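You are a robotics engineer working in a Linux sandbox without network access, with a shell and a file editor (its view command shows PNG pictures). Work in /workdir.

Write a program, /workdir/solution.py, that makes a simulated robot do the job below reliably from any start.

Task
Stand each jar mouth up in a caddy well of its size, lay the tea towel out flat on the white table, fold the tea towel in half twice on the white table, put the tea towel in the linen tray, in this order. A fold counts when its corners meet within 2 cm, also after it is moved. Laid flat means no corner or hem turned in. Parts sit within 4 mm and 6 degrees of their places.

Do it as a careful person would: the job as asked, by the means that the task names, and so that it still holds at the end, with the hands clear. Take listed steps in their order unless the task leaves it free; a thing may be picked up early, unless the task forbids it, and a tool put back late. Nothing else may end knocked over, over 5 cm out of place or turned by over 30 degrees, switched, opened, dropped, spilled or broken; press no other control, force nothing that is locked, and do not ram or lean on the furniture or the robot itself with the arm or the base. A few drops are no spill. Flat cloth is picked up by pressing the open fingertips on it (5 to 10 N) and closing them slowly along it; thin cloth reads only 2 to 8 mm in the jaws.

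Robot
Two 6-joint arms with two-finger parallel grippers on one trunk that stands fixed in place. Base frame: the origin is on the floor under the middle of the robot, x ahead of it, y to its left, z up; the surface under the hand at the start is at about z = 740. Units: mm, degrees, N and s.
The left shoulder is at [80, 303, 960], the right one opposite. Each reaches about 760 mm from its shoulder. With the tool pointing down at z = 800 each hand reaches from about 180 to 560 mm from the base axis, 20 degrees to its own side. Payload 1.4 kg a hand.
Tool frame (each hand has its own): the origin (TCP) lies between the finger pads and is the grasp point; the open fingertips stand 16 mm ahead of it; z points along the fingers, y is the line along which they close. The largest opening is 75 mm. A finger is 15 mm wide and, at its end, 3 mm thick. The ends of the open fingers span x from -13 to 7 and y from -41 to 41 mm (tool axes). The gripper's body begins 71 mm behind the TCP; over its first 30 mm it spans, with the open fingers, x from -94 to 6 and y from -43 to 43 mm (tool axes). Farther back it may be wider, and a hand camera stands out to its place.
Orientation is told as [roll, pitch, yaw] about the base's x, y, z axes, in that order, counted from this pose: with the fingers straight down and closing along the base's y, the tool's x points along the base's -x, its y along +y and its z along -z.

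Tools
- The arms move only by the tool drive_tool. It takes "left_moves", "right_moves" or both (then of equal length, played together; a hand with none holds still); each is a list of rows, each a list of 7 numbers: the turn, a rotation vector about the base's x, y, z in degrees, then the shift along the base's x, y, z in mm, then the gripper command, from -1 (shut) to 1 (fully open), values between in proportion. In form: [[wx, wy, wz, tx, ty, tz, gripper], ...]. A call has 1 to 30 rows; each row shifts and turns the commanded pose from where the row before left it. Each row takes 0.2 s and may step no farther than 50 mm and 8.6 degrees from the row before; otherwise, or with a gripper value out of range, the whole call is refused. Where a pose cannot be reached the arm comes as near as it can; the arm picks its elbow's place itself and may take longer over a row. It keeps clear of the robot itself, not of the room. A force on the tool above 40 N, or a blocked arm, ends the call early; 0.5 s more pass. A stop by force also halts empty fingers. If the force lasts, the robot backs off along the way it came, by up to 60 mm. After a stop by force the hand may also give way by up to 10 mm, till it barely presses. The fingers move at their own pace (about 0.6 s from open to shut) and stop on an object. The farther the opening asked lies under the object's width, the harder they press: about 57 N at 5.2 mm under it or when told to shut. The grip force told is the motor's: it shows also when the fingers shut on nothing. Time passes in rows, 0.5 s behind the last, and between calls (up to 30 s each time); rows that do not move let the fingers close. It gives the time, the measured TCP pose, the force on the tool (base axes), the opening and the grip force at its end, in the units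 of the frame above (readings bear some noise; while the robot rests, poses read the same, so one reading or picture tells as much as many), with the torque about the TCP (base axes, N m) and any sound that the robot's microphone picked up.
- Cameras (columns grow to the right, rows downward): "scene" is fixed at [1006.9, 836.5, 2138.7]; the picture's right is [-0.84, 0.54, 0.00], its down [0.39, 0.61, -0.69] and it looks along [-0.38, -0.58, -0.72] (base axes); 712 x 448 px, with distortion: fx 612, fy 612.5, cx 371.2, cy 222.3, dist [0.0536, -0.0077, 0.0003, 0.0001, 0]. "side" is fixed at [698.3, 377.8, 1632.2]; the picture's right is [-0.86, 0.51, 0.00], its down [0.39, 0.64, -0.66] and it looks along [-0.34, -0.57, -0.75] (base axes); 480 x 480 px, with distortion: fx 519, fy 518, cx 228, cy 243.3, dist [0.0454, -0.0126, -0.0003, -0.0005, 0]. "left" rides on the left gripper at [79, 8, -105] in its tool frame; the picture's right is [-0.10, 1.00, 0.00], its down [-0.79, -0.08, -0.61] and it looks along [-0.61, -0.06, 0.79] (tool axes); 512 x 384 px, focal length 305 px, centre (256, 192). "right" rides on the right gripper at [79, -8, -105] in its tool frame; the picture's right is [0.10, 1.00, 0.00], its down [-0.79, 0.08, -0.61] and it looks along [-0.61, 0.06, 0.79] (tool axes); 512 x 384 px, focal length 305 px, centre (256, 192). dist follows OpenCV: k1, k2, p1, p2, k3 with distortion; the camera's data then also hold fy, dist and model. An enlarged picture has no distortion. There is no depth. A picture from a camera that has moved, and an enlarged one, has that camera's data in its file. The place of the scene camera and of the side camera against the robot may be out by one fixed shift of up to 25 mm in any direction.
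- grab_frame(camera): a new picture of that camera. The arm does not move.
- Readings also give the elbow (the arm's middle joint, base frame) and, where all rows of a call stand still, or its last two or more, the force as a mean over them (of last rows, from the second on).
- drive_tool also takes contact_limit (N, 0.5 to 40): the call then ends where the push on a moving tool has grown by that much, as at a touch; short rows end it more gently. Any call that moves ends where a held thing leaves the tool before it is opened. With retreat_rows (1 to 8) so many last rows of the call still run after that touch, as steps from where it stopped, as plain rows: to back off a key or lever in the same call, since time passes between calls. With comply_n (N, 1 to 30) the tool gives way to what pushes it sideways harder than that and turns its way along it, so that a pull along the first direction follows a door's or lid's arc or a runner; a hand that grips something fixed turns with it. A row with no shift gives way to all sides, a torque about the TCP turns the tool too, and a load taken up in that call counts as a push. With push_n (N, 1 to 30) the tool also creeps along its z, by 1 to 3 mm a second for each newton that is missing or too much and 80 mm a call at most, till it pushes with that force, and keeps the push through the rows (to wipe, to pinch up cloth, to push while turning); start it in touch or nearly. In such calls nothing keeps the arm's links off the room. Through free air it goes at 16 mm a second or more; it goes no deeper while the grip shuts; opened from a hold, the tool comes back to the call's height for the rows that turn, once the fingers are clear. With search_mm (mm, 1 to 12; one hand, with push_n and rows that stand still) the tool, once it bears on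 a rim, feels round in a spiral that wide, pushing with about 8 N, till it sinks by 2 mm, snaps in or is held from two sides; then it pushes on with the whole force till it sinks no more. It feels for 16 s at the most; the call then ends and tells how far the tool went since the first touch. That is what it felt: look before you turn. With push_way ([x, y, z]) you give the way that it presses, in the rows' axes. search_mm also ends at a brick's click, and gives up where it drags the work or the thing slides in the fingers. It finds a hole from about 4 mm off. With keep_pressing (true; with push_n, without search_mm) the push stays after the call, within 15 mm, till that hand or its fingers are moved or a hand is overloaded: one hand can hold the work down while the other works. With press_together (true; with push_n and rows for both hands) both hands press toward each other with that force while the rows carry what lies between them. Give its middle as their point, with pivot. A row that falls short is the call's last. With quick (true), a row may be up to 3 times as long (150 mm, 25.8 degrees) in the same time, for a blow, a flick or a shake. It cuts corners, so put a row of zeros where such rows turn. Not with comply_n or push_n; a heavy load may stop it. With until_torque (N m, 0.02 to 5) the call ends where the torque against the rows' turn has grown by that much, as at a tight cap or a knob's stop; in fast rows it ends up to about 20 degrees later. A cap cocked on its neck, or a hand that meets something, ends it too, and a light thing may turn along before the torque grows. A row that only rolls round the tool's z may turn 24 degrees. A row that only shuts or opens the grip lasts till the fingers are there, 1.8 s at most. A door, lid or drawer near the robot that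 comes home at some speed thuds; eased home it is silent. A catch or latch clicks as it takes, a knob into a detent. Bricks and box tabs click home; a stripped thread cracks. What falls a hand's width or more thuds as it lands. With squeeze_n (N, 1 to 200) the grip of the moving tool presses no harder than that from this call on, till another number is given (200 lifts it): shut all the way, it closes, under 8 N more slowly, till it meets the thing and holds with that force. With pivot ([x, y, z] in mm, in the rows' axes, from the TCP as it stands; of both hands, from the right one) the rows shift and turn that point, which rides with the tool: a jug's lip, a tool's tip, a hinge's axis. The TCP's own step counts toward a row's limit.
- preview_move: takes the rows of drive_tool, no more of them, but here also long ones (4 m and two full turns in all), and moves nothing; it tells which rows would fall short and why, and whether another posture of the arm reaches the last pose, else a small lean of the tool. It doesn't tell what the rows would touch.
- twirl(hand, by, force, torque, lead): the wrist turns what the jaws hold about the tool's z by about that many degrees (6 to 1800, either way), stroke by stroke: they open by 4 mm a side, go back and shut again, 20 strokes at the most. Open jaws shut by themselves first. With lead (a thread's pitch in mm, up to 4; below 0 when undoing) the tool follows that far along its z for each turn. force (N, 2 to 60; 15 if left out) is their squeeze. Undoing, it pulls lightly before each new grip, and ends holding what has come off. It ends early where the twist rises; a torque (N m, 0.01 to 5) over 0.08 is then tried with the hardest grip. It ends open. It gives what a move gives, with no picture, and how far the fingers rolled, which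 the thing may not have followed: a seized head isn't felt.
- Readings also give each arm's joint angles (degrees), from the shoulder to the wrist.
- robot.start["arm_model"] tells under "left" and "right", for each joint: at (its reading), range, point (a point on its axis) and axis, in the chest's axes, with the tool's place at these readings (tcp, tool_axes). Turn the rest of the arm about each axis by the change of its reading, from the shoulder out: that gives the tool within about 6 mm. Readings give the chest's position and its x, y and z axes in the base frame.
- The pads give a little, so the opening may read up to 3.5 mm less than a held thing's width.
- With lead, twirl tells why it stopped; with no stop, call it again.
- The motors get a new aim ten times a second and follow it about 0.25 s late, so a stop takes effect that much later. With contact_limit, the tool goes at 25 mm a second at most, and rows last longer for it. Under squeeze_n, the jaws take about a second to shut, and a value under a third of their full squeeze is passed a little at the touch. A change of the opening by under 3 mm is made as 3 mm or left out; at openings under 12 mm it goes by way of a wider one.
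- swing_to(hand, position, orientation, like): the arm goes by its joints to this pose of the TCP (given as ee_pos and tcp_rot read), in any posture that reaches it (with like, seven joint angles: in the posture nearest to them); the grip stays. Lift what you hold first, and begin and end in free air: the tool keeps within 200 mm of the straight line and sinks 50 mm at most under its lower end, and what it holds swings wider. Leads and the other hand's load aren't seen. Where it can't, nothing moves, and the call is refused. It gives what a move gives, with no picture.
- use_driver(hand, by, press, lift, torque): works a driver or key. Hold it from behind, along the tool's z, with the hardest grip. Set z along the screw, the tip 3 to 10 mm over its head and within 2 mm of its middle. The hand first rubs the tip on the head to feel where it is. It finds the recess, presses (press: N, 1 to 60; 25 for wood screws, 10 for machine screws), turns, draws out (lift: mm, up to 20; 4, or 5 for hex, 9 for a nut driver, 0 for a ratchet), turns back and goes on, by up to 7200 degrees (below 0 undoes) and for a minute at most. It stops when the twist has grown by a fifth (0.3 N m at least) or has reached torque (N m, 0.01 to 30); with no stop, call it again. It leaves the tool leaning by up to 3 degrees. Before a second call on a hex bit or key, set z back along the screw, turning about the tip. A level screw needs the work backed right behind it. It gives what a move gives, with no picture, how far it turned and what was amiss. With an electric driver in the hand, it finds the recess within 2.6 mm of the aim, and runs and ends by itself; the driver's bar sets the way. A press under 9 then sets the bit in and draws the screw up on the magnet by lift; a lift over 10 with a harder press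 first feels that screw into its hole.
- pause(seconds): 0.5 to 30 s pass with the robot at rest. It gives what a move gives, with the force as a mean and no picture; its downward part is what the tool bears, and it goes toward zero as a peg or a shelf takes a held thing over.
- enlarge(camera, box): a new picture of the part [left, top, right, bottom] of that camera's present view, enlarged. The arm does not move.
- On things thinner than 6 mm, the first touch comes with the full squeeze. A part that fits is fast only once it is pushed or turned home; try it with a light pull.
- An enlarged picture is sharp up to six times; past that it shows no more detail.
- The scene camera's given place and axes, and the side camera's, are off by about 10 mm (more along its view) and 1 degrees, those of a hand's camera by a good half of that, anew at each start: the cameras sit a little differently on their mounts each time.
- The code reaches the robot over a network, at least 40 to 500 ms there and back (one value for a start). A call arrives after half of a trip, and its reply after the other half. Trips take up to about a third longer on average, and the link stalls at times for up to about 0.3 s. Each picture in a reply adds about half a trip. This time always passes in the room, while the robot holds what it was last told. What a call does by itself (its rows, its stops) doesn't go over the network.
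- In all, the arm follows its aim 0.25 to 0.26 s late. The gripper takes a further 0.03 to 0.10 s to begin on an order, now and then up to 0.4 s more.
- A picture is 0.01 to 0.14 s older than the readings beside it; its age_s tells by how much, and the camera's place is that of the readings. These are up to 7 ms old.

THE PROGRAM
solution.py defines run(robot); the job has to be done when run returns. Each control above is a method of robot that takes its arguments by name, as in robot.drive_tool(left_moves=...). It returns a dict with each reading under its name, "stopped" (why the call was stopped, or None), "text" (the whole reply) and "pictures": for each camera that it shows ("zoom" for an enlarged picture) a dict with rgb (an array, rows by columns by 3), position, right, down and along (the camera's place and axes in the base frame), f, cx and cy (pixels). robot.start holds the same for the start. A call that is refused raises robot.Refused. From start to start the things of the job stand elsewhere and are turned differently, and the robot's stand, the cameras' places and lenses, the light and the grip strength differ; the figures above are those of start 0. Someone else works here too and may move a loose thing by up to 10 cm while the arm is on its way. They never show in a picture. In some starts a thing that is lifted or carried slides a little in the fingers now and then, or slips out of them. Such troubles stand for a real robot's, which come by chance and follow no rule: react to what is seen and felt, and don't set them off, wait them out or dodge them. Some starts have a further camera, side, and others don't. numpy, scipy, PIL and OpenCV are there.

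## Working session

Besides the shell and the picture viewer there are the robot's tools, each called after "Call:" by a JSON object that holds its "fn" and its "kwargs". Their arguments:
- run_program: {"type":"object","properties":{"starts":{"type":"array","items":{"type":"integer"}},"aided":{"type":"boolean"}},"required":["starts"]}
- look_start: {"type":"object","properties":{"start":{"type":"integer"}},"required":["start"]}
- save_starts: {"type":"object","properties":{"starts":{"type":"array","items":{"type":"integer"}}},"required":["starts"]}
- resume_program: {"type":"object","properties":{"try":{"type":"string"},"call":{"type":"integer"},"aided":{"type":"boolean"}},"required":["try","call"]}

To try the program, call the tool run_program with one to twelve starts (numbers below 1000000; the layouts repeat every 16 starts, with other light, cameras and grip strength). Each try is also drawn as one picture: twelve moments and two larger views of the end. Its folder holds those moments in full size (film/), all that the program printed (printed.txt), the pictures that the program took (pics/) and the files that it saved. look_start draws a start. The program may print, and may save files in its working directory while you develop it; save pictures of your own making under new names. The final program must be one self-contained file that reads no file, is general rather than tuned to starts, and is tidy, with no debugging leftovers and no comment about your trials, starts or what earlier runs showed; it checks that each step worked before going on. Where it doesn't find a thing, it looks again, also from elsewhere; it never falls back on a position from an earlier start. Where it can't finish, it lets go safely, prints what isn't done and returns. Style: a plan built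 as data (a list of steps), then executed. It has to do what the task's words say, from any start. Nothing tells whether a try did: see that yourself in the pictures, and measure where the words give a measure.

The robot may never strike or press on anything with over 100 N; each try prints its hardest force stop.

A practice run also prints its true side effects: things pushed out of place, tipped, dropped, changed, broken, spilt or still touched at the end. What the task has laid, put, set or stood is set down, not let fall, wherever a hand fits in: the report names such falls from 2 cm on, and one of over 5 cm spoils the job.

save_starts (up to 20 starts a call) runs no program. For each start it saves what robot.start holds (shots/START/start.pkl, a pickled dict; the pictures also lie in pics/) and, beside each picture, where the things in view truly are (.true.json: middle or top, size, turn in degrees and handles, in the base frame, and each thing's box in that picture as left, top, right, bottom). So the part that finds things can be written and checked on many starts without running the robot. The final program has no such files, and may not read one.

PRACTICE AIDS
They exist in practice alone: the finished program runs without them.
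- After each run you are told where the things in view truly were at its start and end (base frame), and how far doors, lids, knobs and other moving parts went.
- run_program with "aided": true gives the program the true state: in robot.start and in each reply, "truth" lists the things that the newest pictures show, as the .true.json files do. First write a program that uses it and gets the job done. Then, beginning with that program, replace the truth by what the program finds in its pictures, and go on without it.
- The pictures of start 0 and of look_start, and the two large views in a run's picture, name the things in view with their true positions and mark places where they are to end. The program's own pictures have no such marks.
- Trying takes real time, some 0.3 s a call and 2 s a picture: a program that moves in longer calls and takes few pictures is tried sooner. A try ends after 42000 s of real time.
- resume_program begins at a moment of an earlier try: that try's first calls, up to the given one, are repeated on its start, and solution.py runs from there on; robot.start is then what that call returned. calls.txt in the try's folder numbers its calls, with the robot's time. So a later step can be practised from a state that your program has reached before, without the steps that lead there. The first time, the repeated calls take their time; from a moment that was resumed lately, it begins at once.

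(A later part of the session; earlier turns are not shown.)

View /workdir/view/a.png

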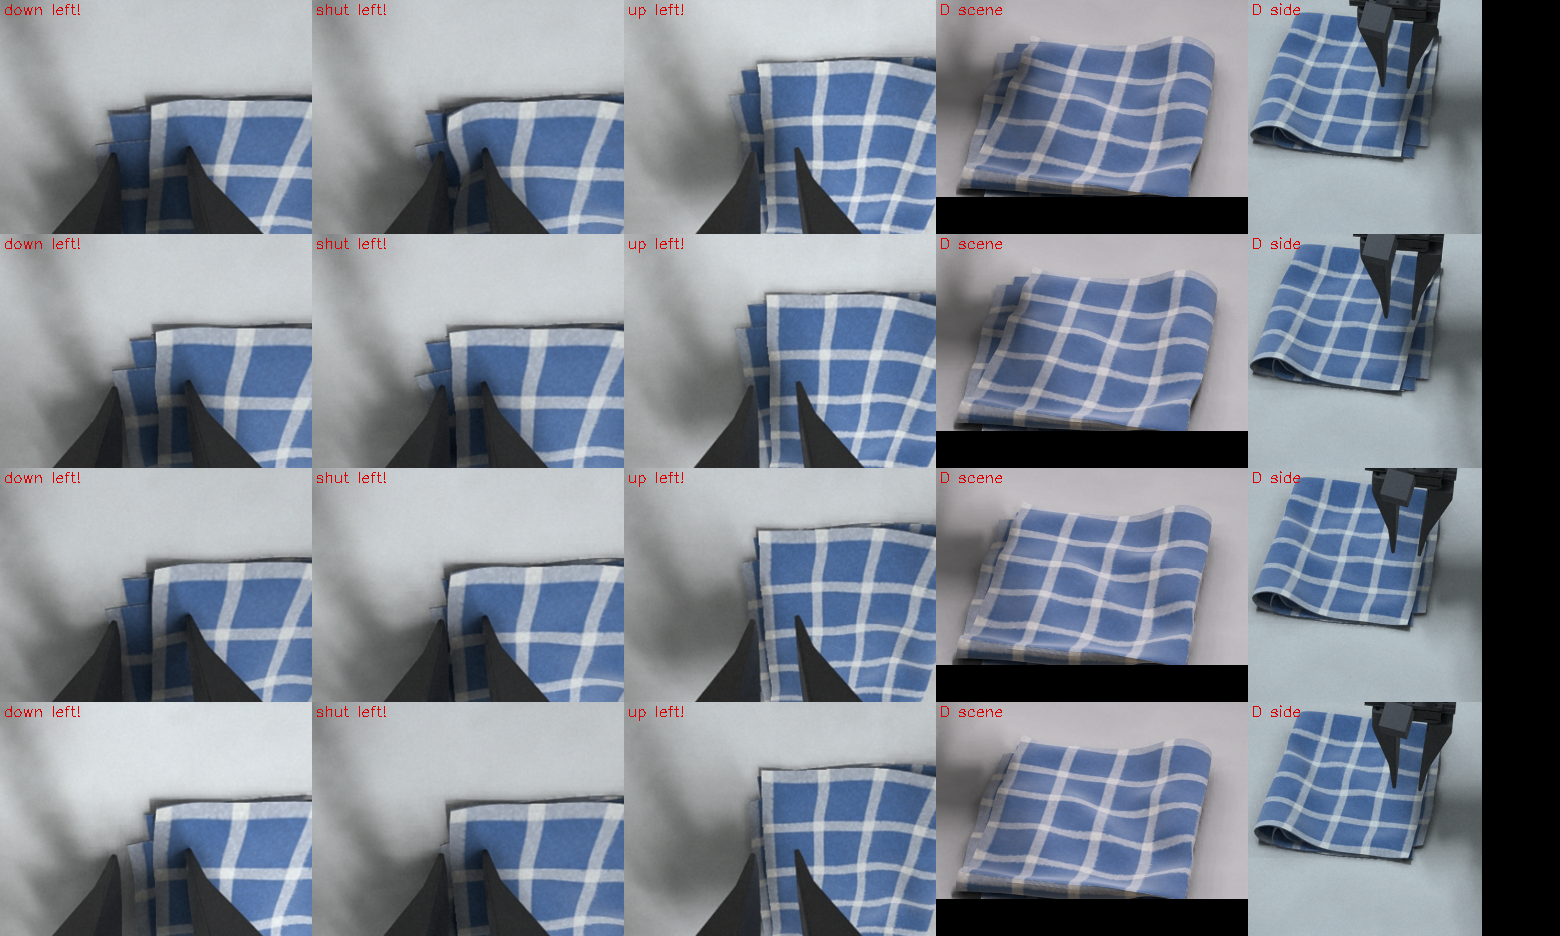

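```bash
cd /workdir
cat > dev/x_r.py <<'E'
def experiment(robot):
    global TOWING_PINCH
    st=take_over(robot,'/workdir/runs/076_start34/t343.pk'); watch_work(st,True); lenient(); globals()['CLOSE_UPS']=False
    tw=see_towel(st,st.room.towel); order=[3,2,1,0]; C=lambda: towel_truth(st,SPY)[order]
    n=variant()
    TOWING_PINCH=[replace(TOWING_PINCH,cant=10*DEG),replace(TOWING_PINCH,opening=42,lead=21,depth=24,cant=14*DEG,force=6),replace(TOWING_PINCH,opening=72,lead=0,depth=0,cant=0*DEG,force=12)][n]
    ob=Oblong(tw.corners,np.array([0,-1.,0]),UP)
    opts=towings(st,ob)
    if n==2:
        for o in opts: p=o.pulls[0]; p.track[:,:2]-=(16*heading(p.outward))[:,:2]; p.outward=p.outward+np.pi/2
    h=best_haul(st,opts); h.run(tw)
    film(st,surroundings(st.room.tray.middle,140),['side'],'end'); film(st,surroundings(C().mean(0),60),['scene','side'],'end')
    say('STACK',gaps(C()))
E
python3 build.py x_r.py; echo 0 > /tmp/variant; ls -la --time-style=full-iso runs/077_start34 | head -8
```

```text
3304 lines
total 13688
drwxr-xr-x   4 agent agent     4096 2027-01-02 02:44:10.786524618 +0000 .
drwxr-xr-x 156 agent agent     4096 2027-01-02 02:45:12.910527588 +0000 ..
-rw-r--r--   1 agent agent     8760 1970-01-01 00:00:00.000000000 +0000 calls.txt
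drwxr-xr-x   2 agent agent     4096 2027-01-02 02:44:10.766524617 +0000 film
-rw-r--r--   1 agent agent  1230224 1970-01-01 00:00:00.000000000 +0000 film.png
-rw-r--r--   1 agent agent  1728797 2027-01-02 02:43:56.554523938 +0000 film1.png
-rw-r--r--   1 agent agent 10575495 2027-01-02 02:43:56.506523935 +0000 log.pk
```

Call:
{"fn": "resume_program", "kwargs": {"try": "076_start34", "call": 343, "aided": true}}

```text
start 34: the program ran to its end; ended at 739 s after 46 calls; force stops 0; side effects: wj towel is still touched; picture: runs/079_start34/film.png
truly, at the start (base frame, mm): jar caddy middle [389.0, 342.0, 757.0], turned 92.0 degrees; small washed jar middle [615.0, 170.0, 773.0], turned -111.0 degrees; small washed jar middle [284.0, 156.0, 773.0], turned 18.0 degrees; large washed jar middle [715.0, 222.0, 787.0], turned -6.0 degrees; large washed jar middle [373.0, 167.0, 787.0], turned 144.0 degrees; tea towel middle [504.0, -32.0, 761.0], its own corners [[509.0, 8.0, 741.0], [428.0, -138.0, 760.0], [465.0, -55.0, 798.0], [590.0, 75.0, 741.0]], 24% lying open; white table top [492.0, -35.0, 740.0], turned 90.0 degrees; tray top [392.0, -355.0, 744.0], turned -90.0 degrees; linen tray middle [392.0, -355.0, 752.0], turned -90.0 degrees
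truly, at the end (base frame, mm): jar caddy middle [386.0, 343.0, 757.0], turned 93.0 degrees; small washed jar middle [495.0, 348.0, 783.0], turned -92.0 degrees; small washed jar middle [434.0, 346.0, 783.0], turned 92.0 degrees; large washed jar middle [364.0, 342.0, 797.0], turned 41.0 degrees; large washed jar middle [285.0, 339.0, 797.0], turned 168.0 degrees; tea towel middle [503.0, 23.0, 745.0], its own corners [[461.0, 125.0, 755.0], [443.0, 123.0, 742.0], [458.0, 139.0, 742.0], [470.0, 136.0, 741.0]], 27% lying open; white table top [492.0, -35.0, 740.0], turned 90.0 degrees; tray top [392.0, -355.0, 744.0], turned -90.0 degrees; linen tray middle [392.0, -355.0, 752.0], turned -90.0 degrees; pipe lamp leaflet middle [487.0, -250.0, 543.0], turned -90.0 degrees
```

Call:
{"fn": "resume_program", "kwargs": {"try": "076_start34", "call": 343, "aided": true}}

```text
start 34: the program ran to its end; ended at 737 s after 44 calls; force stops 0; side effects: none; picture: runs/080_start34/film.png
truly, at the start (base frame, mm): jar caddy middle [389.0, 342.0, 757.0], turned 92.0 degrees; small washed jar middle [615.0, 170.0, 773.0], turned -111.0 degrees; small washed jar middle [284.0, 156.0, 773.0], turned 18.0 degrees; large washed jar middle [715.0, 222.0, 787.0], turned -6.0 degrees; large washed jar middle [373.0, 167.0, 787.0], turned 144.0 degrees; tea towel middle [504.0, -32.0, 761.0], its own corners [[509.0, 8.0, 741.0], [428.0, -138.0, 760.0], [465.0, -55.0, 798.0], [590.0, 75.0, 741.0]], 24% lying open; white table top [492.0, -35.0, 740.0], turned 90.0 degrees; tray top [392.0, -355.0, 744.0], turned -90.0 degrees; linen tray middle [392.0, -355.0, 752.0], turned -90.0 degrees
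truly, at the end (base frame, mm): jar caddy middle [386.0, 343.0, 757.0], turned 93.0 degrees; small washed jar middle [495.0, 348.0, 783.0], turned -92.0 degrees; small washed jar middle [434.0, 346.0, 783.0], turned 92.0 degrees; large washed jar middle [364.0, 342.0, 797.0], turned 41.0 degrees; large washed jar middle [285.0, 339.0, 797.0], turned 168.0 degrees; tea towel middle [500.0, 19.0, 745.0], its own corners [[469.0, 126.0, 754.0], [445.0, 123.0, 742.0], [461.0, 138.0, 742.0], [472.0, 134.0, 741.0]], 28% lying open; white table top [492.0, -35.0, 740.0], turned 90.0 degrees; tray top [392.0, -355.0, 744.0], turned -90.0 degrees; linen tray middle [392.0, -355.0, 752.0], turned -90.0 degrees; pipe lamp leaflet middle [487.0, -250.0, 543.0], turned -90.0 degrees
```

Call:
{"fn": "resume_program", "kwargs": {"try": "076_start34", "call": 343, "aided": true}}

```text
start 34: the program ran to its end; ended at 709 s after 31 calls; force stops 0; side effects: none; picture: runs/081_start34/film.png
truly, at the start (base frame, mm): jar caddy middle [389.0, 342.0, 757.0], turned 92.0 degrees; small washed jar middle [615.0, 170.0, 773.0], turned -111.0 degrees; small washed jar middle [284.0, 156.0, 773.0], turned 18.0 degrees; large washed jar middle [715.0, 222.0, 787.0], turned -6.0 degrees; large washed jar middle [373.0, 167.0, 787.0], turned 144.0 degrees; tea towel middle [504.0, -32.0, 761.0], its own corners [[509.0, 8.0, 741.0], [428.0, -138.0, 760.0], [465.0, -55.0, 798.0], [590.0, 75.0, 741.0]], 24% lying open; white table top [492.0, -35.0, 740.0], turned 90.0 degrees; tray top [392.0, -355.0, 744.0], turned -90.0 degrees; linen tray middle [392.0, -355.0, 752.0], turned -90.0 degrees
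truly, at the end (base frame, mm): jar caddy middle [386.0, 343.0, 757.0], turned 93.0 degrees; small washed jar middle [495.0, 348.0, 783.0], turned -92.0 degrees; small washed jar middle [434.0, 346.0, 783.0], turned 92.0 degrees; large washed jar middle [364.0, 342.0, 797.0], turned 41.0 degrees; large washed jar middle [285.0, 339.0, 797.0], turned 168.0 degrees; tea towel middle [388.0, -364.0, 756.0], its own corners [[358.0, -267.0, 754.0], [337.0, -283.0, 747.0], [350.0, -262.0, 749.0], [352.0, -255.0, 760.0]], 21% lying open; white table top [492.0, -35.0, 740.0], turned 90.0 degrees; tray top [391.0, -358.0, 744.0], turned -90.0 degrees; linen tray middle [391.0, -358.0, 752.0], turned -90.0 degrees; pipe lamp leaflet middle [487.0, -250.0, 543.0], turned -90.0 degrees
```

```bash
cd /workdir; dev/r2.sh 3
```

```text
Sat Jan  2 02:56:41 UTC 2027
runs/079_start34/
VARIANT 0
HAUL Haul TOWING c4.4 gap999 turn11 r [491 -43]>[ 396 -427]
pinch TROUBLE the fingers do not catch the towel
haul TROUBLE the fingers do not catch the towel
recent call last:
"solution.py" line 3136 in run
experimentSPY

"solution.py" line 3301 in experiment
opts; h.runtw

"solution.py" line 3239 in run
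oldh towel

"solution.py" line 2560 in run


"solution.py" line 3125 in g
r=f*a **k

"solution.py" line 2517 in pinch
Trouble"the fingers do not catch the towel"
fingers do not catch the towel

runs/080_start34/
VARIANT 1
HAUL Haul TOWING c5.5 gap999 turn11 r [490 -50]>[ 396 -434]
pinch TROUBLE the fingers do not catch the towel
haul TROUBLE the fingers do not catch the towel
recent call last:
"solution.py" line 3136 in run
experimentSPY

"solution.py" line 3301 in experiment
opts; h.runtw

"solution.py" line 3239 in run
oldh towel

"solution.py" line 2560 in run


"solution.py" line 3125 in g
r=f*a **k

"solution.py" line 2517 in pinch
Trouble"the fingers do not catch the towel"
fingers do not catch the towel

runs/081_start34/
VARIANT 2
HAUL Haul TOWING c0.7 gap999 turn11 r [491 -42]>[ 396 -426]
send TROUBLE something slipped from the fingers
send TROUBLE something slipped from the fingers
pinch [[-1 -2 12]] [r 4.4 55] [[470 114 7] [443 96 3] [457 118 3] [466 126 1]] [32 13 14 25 14 38]
carry [[-1 0 2]] [r 4.4 54] [[364 -266 12] [341 -282 7] [354 -261 9] [355 -254 20]] [28 13 17 25 12 34]
done [[362 -266 14] [341 -282 7] [354 -261 9] [356 -254 20]] [27 13 15 25 11 34] local [[0 9 2] [16 -12 -6] [-5 1 -4] [-12 3 8]]
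STACK [13 27 15 25 34 11][ WARN:0@0.007] global loadsave.cpp:275 findDecoder imread_('runs/079_start34/film1.png'): can't open/read file: check file path/integrity
[ WARN:0@0.008] global loadsave.cpp:275 findDecoder imread_('runs/080_start34/film1.png'): can't open/read file: check file path/integrity
```

View /workdir/view/a.png

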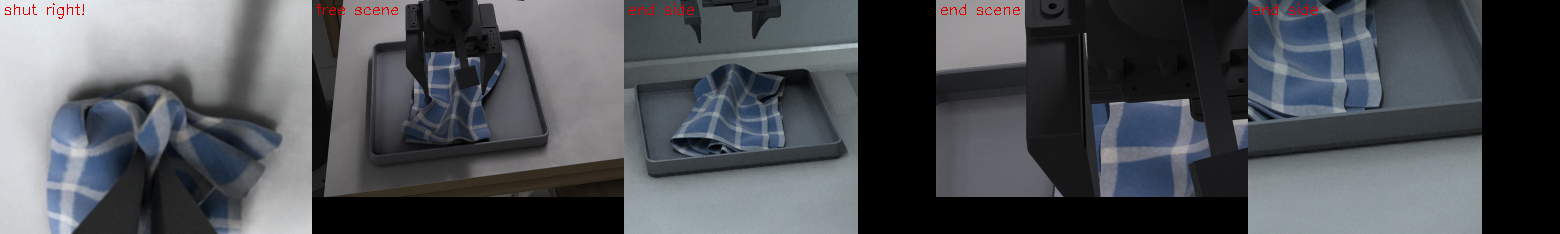

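```bash
cd /workdir; cat dev/t43.py; python3 - <<'E'
import sys; sys.path.insert(0,'/workdir/dev')
from lg import load
for r in ('079_start34','080_start34'):
    L=load(r)
    print([ (round(x[2]['right_width'],1),round(x[2]['right_grip_force']),round(x[2]['right_ee_pos'][1]),round(x[2]['right_ee_pos'][2])) for x in L if 'right_width' in x[2]][6:24])
E
```

```text
import sys; from lg import *
import lg, numpy as np
run,a,b=sys.argv[1],int(sys.argv[2]),int(sys.argv[3])
for i,(n,k,r) in enumerate(lg.load(run,False)):
    if a<=i<=b and 'left_width' in r:
        g=[np.round(np.array(k[m])[:,6],2).tolist() for m in ('left_moves','right_moves') if m in k][:1]
        print(i,n,str(g)[:60],r['time'],r['left_width'],r['left_grip_force'],r['right_width'],r['right_grip_force'],r['stopped'] or '')
[(53.6, 0, -76, 826), (53.6, 0, -76, 777), (53.6, 0, -77, 759), (20.8, 3, -85, 756), (20.8, 2, -85, 756), (2.0, 54, -68, 758), (2.0, 54, -69, 763), (2.0, 54, -74, 773), (54.4, 0, -74, 774), (54.4, 0, -75, 769), (54.0, 0, -78, 759), (20.0, 2, -88, 756), (20.0, 3, -88, 756), (0.0, 40, -70, 756), (0.0, 40, -72, 763), (0.0, 40, -75, 770), (54.0, 0, -75, 773), (54.0, 0, -77, 769)]
[(41.6, 0, -78, 825), (41.6, 0, -78, 776), (41.2, 0, -80, 760), (20.0, 1, -83, 758), (20.0, 1, -83, 758), (2.0, 54, -70, 757), (2.0, 54, -72, 764), (1.6, 54, -76, 770), (41.6, 0, -78, 771), (41.6, 0, -76, 772), (41.6, 0, -77, 760), (20.0, 1, -83, 758), (20.0, 0, -83, 758), (1.6, 54, -67, 758), (2.0, 54, -67, 768), (1.6, 54, -76, 775), (41.6, 0, -76, 776), (41.6, 0, -75, 777)]
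```

```bash
cd /workdir; wc -l src/* dev/*.py; ls runs | tail -5
```

```text
   106 src/00_head.py
   196 src/10_arm.py
   144 src/20_rig.py
   144 src/30_view.py
   250 src/35_calib.py
   148 src/40_find.py
   145 src/42_jars_see.py
    99 src/43_close.py
    81 src/45_room.py
   160 src/50_station.py
   178 src/55_survey.py
   119 src/60_jar_plan.py
   252 src/62_jar_move.py
   264 src/70_towel_see.py
   369 src/72_towel_haul.py
   405 src/74_towel_steps.py
    41 src/80_plan.py
    10 dev/ed.py
    52 dev/fake.py
    43 dev/harness.py
    19 dev/hauls.py
    18 dev/jr.py
    37 dev/kin.py
    85 dev/kit3.py
    41 dev/kit6.py
    38 dev/lg.py
     8 dev/mont.py
     9 dev/pick.py
    11 dev/pics.py
     8 dev/replay.py
     8 dev/rows.py
    12 dev/seg.py
     9 dev/seq.py
  3101 dev/sol.py
    18 dev/sum.py
    14 dev/t1.py
    27 dev/t10.py
    20 dev/t11.py
    26 dev/t12.py
    28 dev/t13.py
    29 dev/t14.py
    19 dev/t15.py
     9 dev/t16.py
    27 dev/t17.py
    28 dev/t18.py
    28 dev/t19.py
    57 dev/t2.py
     9 dev/t20.py
    13 dev/t21.py
    26 dev/t22.py
    13 dev/t23.py
    14 dev/t24.py
     5 dev/t25.py
    14 dev/t26.py
    18 dev/t27.py
     5 dev/t28.py
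    10 dev/t29.py
    33 dev/t3.py
    19 dev/t30.py
    12 dev/t31.py
    23 dev/t32.py
    18 dev/t33.py
    31 dev/t34.py
    13 dev/t35.py
    10 dev/t36.py
    30 dev/t37.py
    11 dev/t38.py
    15 dev/t39.py
    33 dev/t3b.py
    12 dev/t4.py
    19 dev/t40.py
    17 dev/t41.py
    19 dev/t42.py
     7 dev/t43.py
    15 dev/t44.py
    17 dev/t45.py
    16 dev/t46.py
    15 dev/t47.py
    18 dev/t48.py
    14 dev/t49.py
    17 dev/t5.py
    14 dev/t50.py
    15 dev/t51.py
    21 dev/t52.py
    21 dev/t53.py
    16 dev/t54.py
     9 dev/t55.py
    10 dev/t56.py
    13 dev/t57.py
    21 dev/t58.py
    15 dev/t59.py
    15 dev/t6.py
    21 dev/t60.py
    14 dev/t61.py
    27 dev/t62.py
    27 dev/t63.py
    28 dev/t64.py
    15 dev/t65.py
    14 dev/t66.py
    11 dev/t67.py
    15 dev/t68.py
    13 dev/t7.py
    10 dev/t8.py
    23 dev/t9.py
    19 dev/truth.py
    52 dev/tw.py
    44 dev/vis0.py
    18 dev/x_calib.py
    40 dev/x_full.py
     6 dev/x_jars.py
    13 dev/x_r.py
    23 dev/x_r1.py
    23 dev/x_r2.py
     6 dev/x_r3.py
     8 dev/x_smoke.py
    11 dev/x_smoke2.py
    17 dev/x_towel.py
    59 dev/xbot.py
  8228 total
077_start34
078_start34
079_start34
080_start34
081_start34
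```

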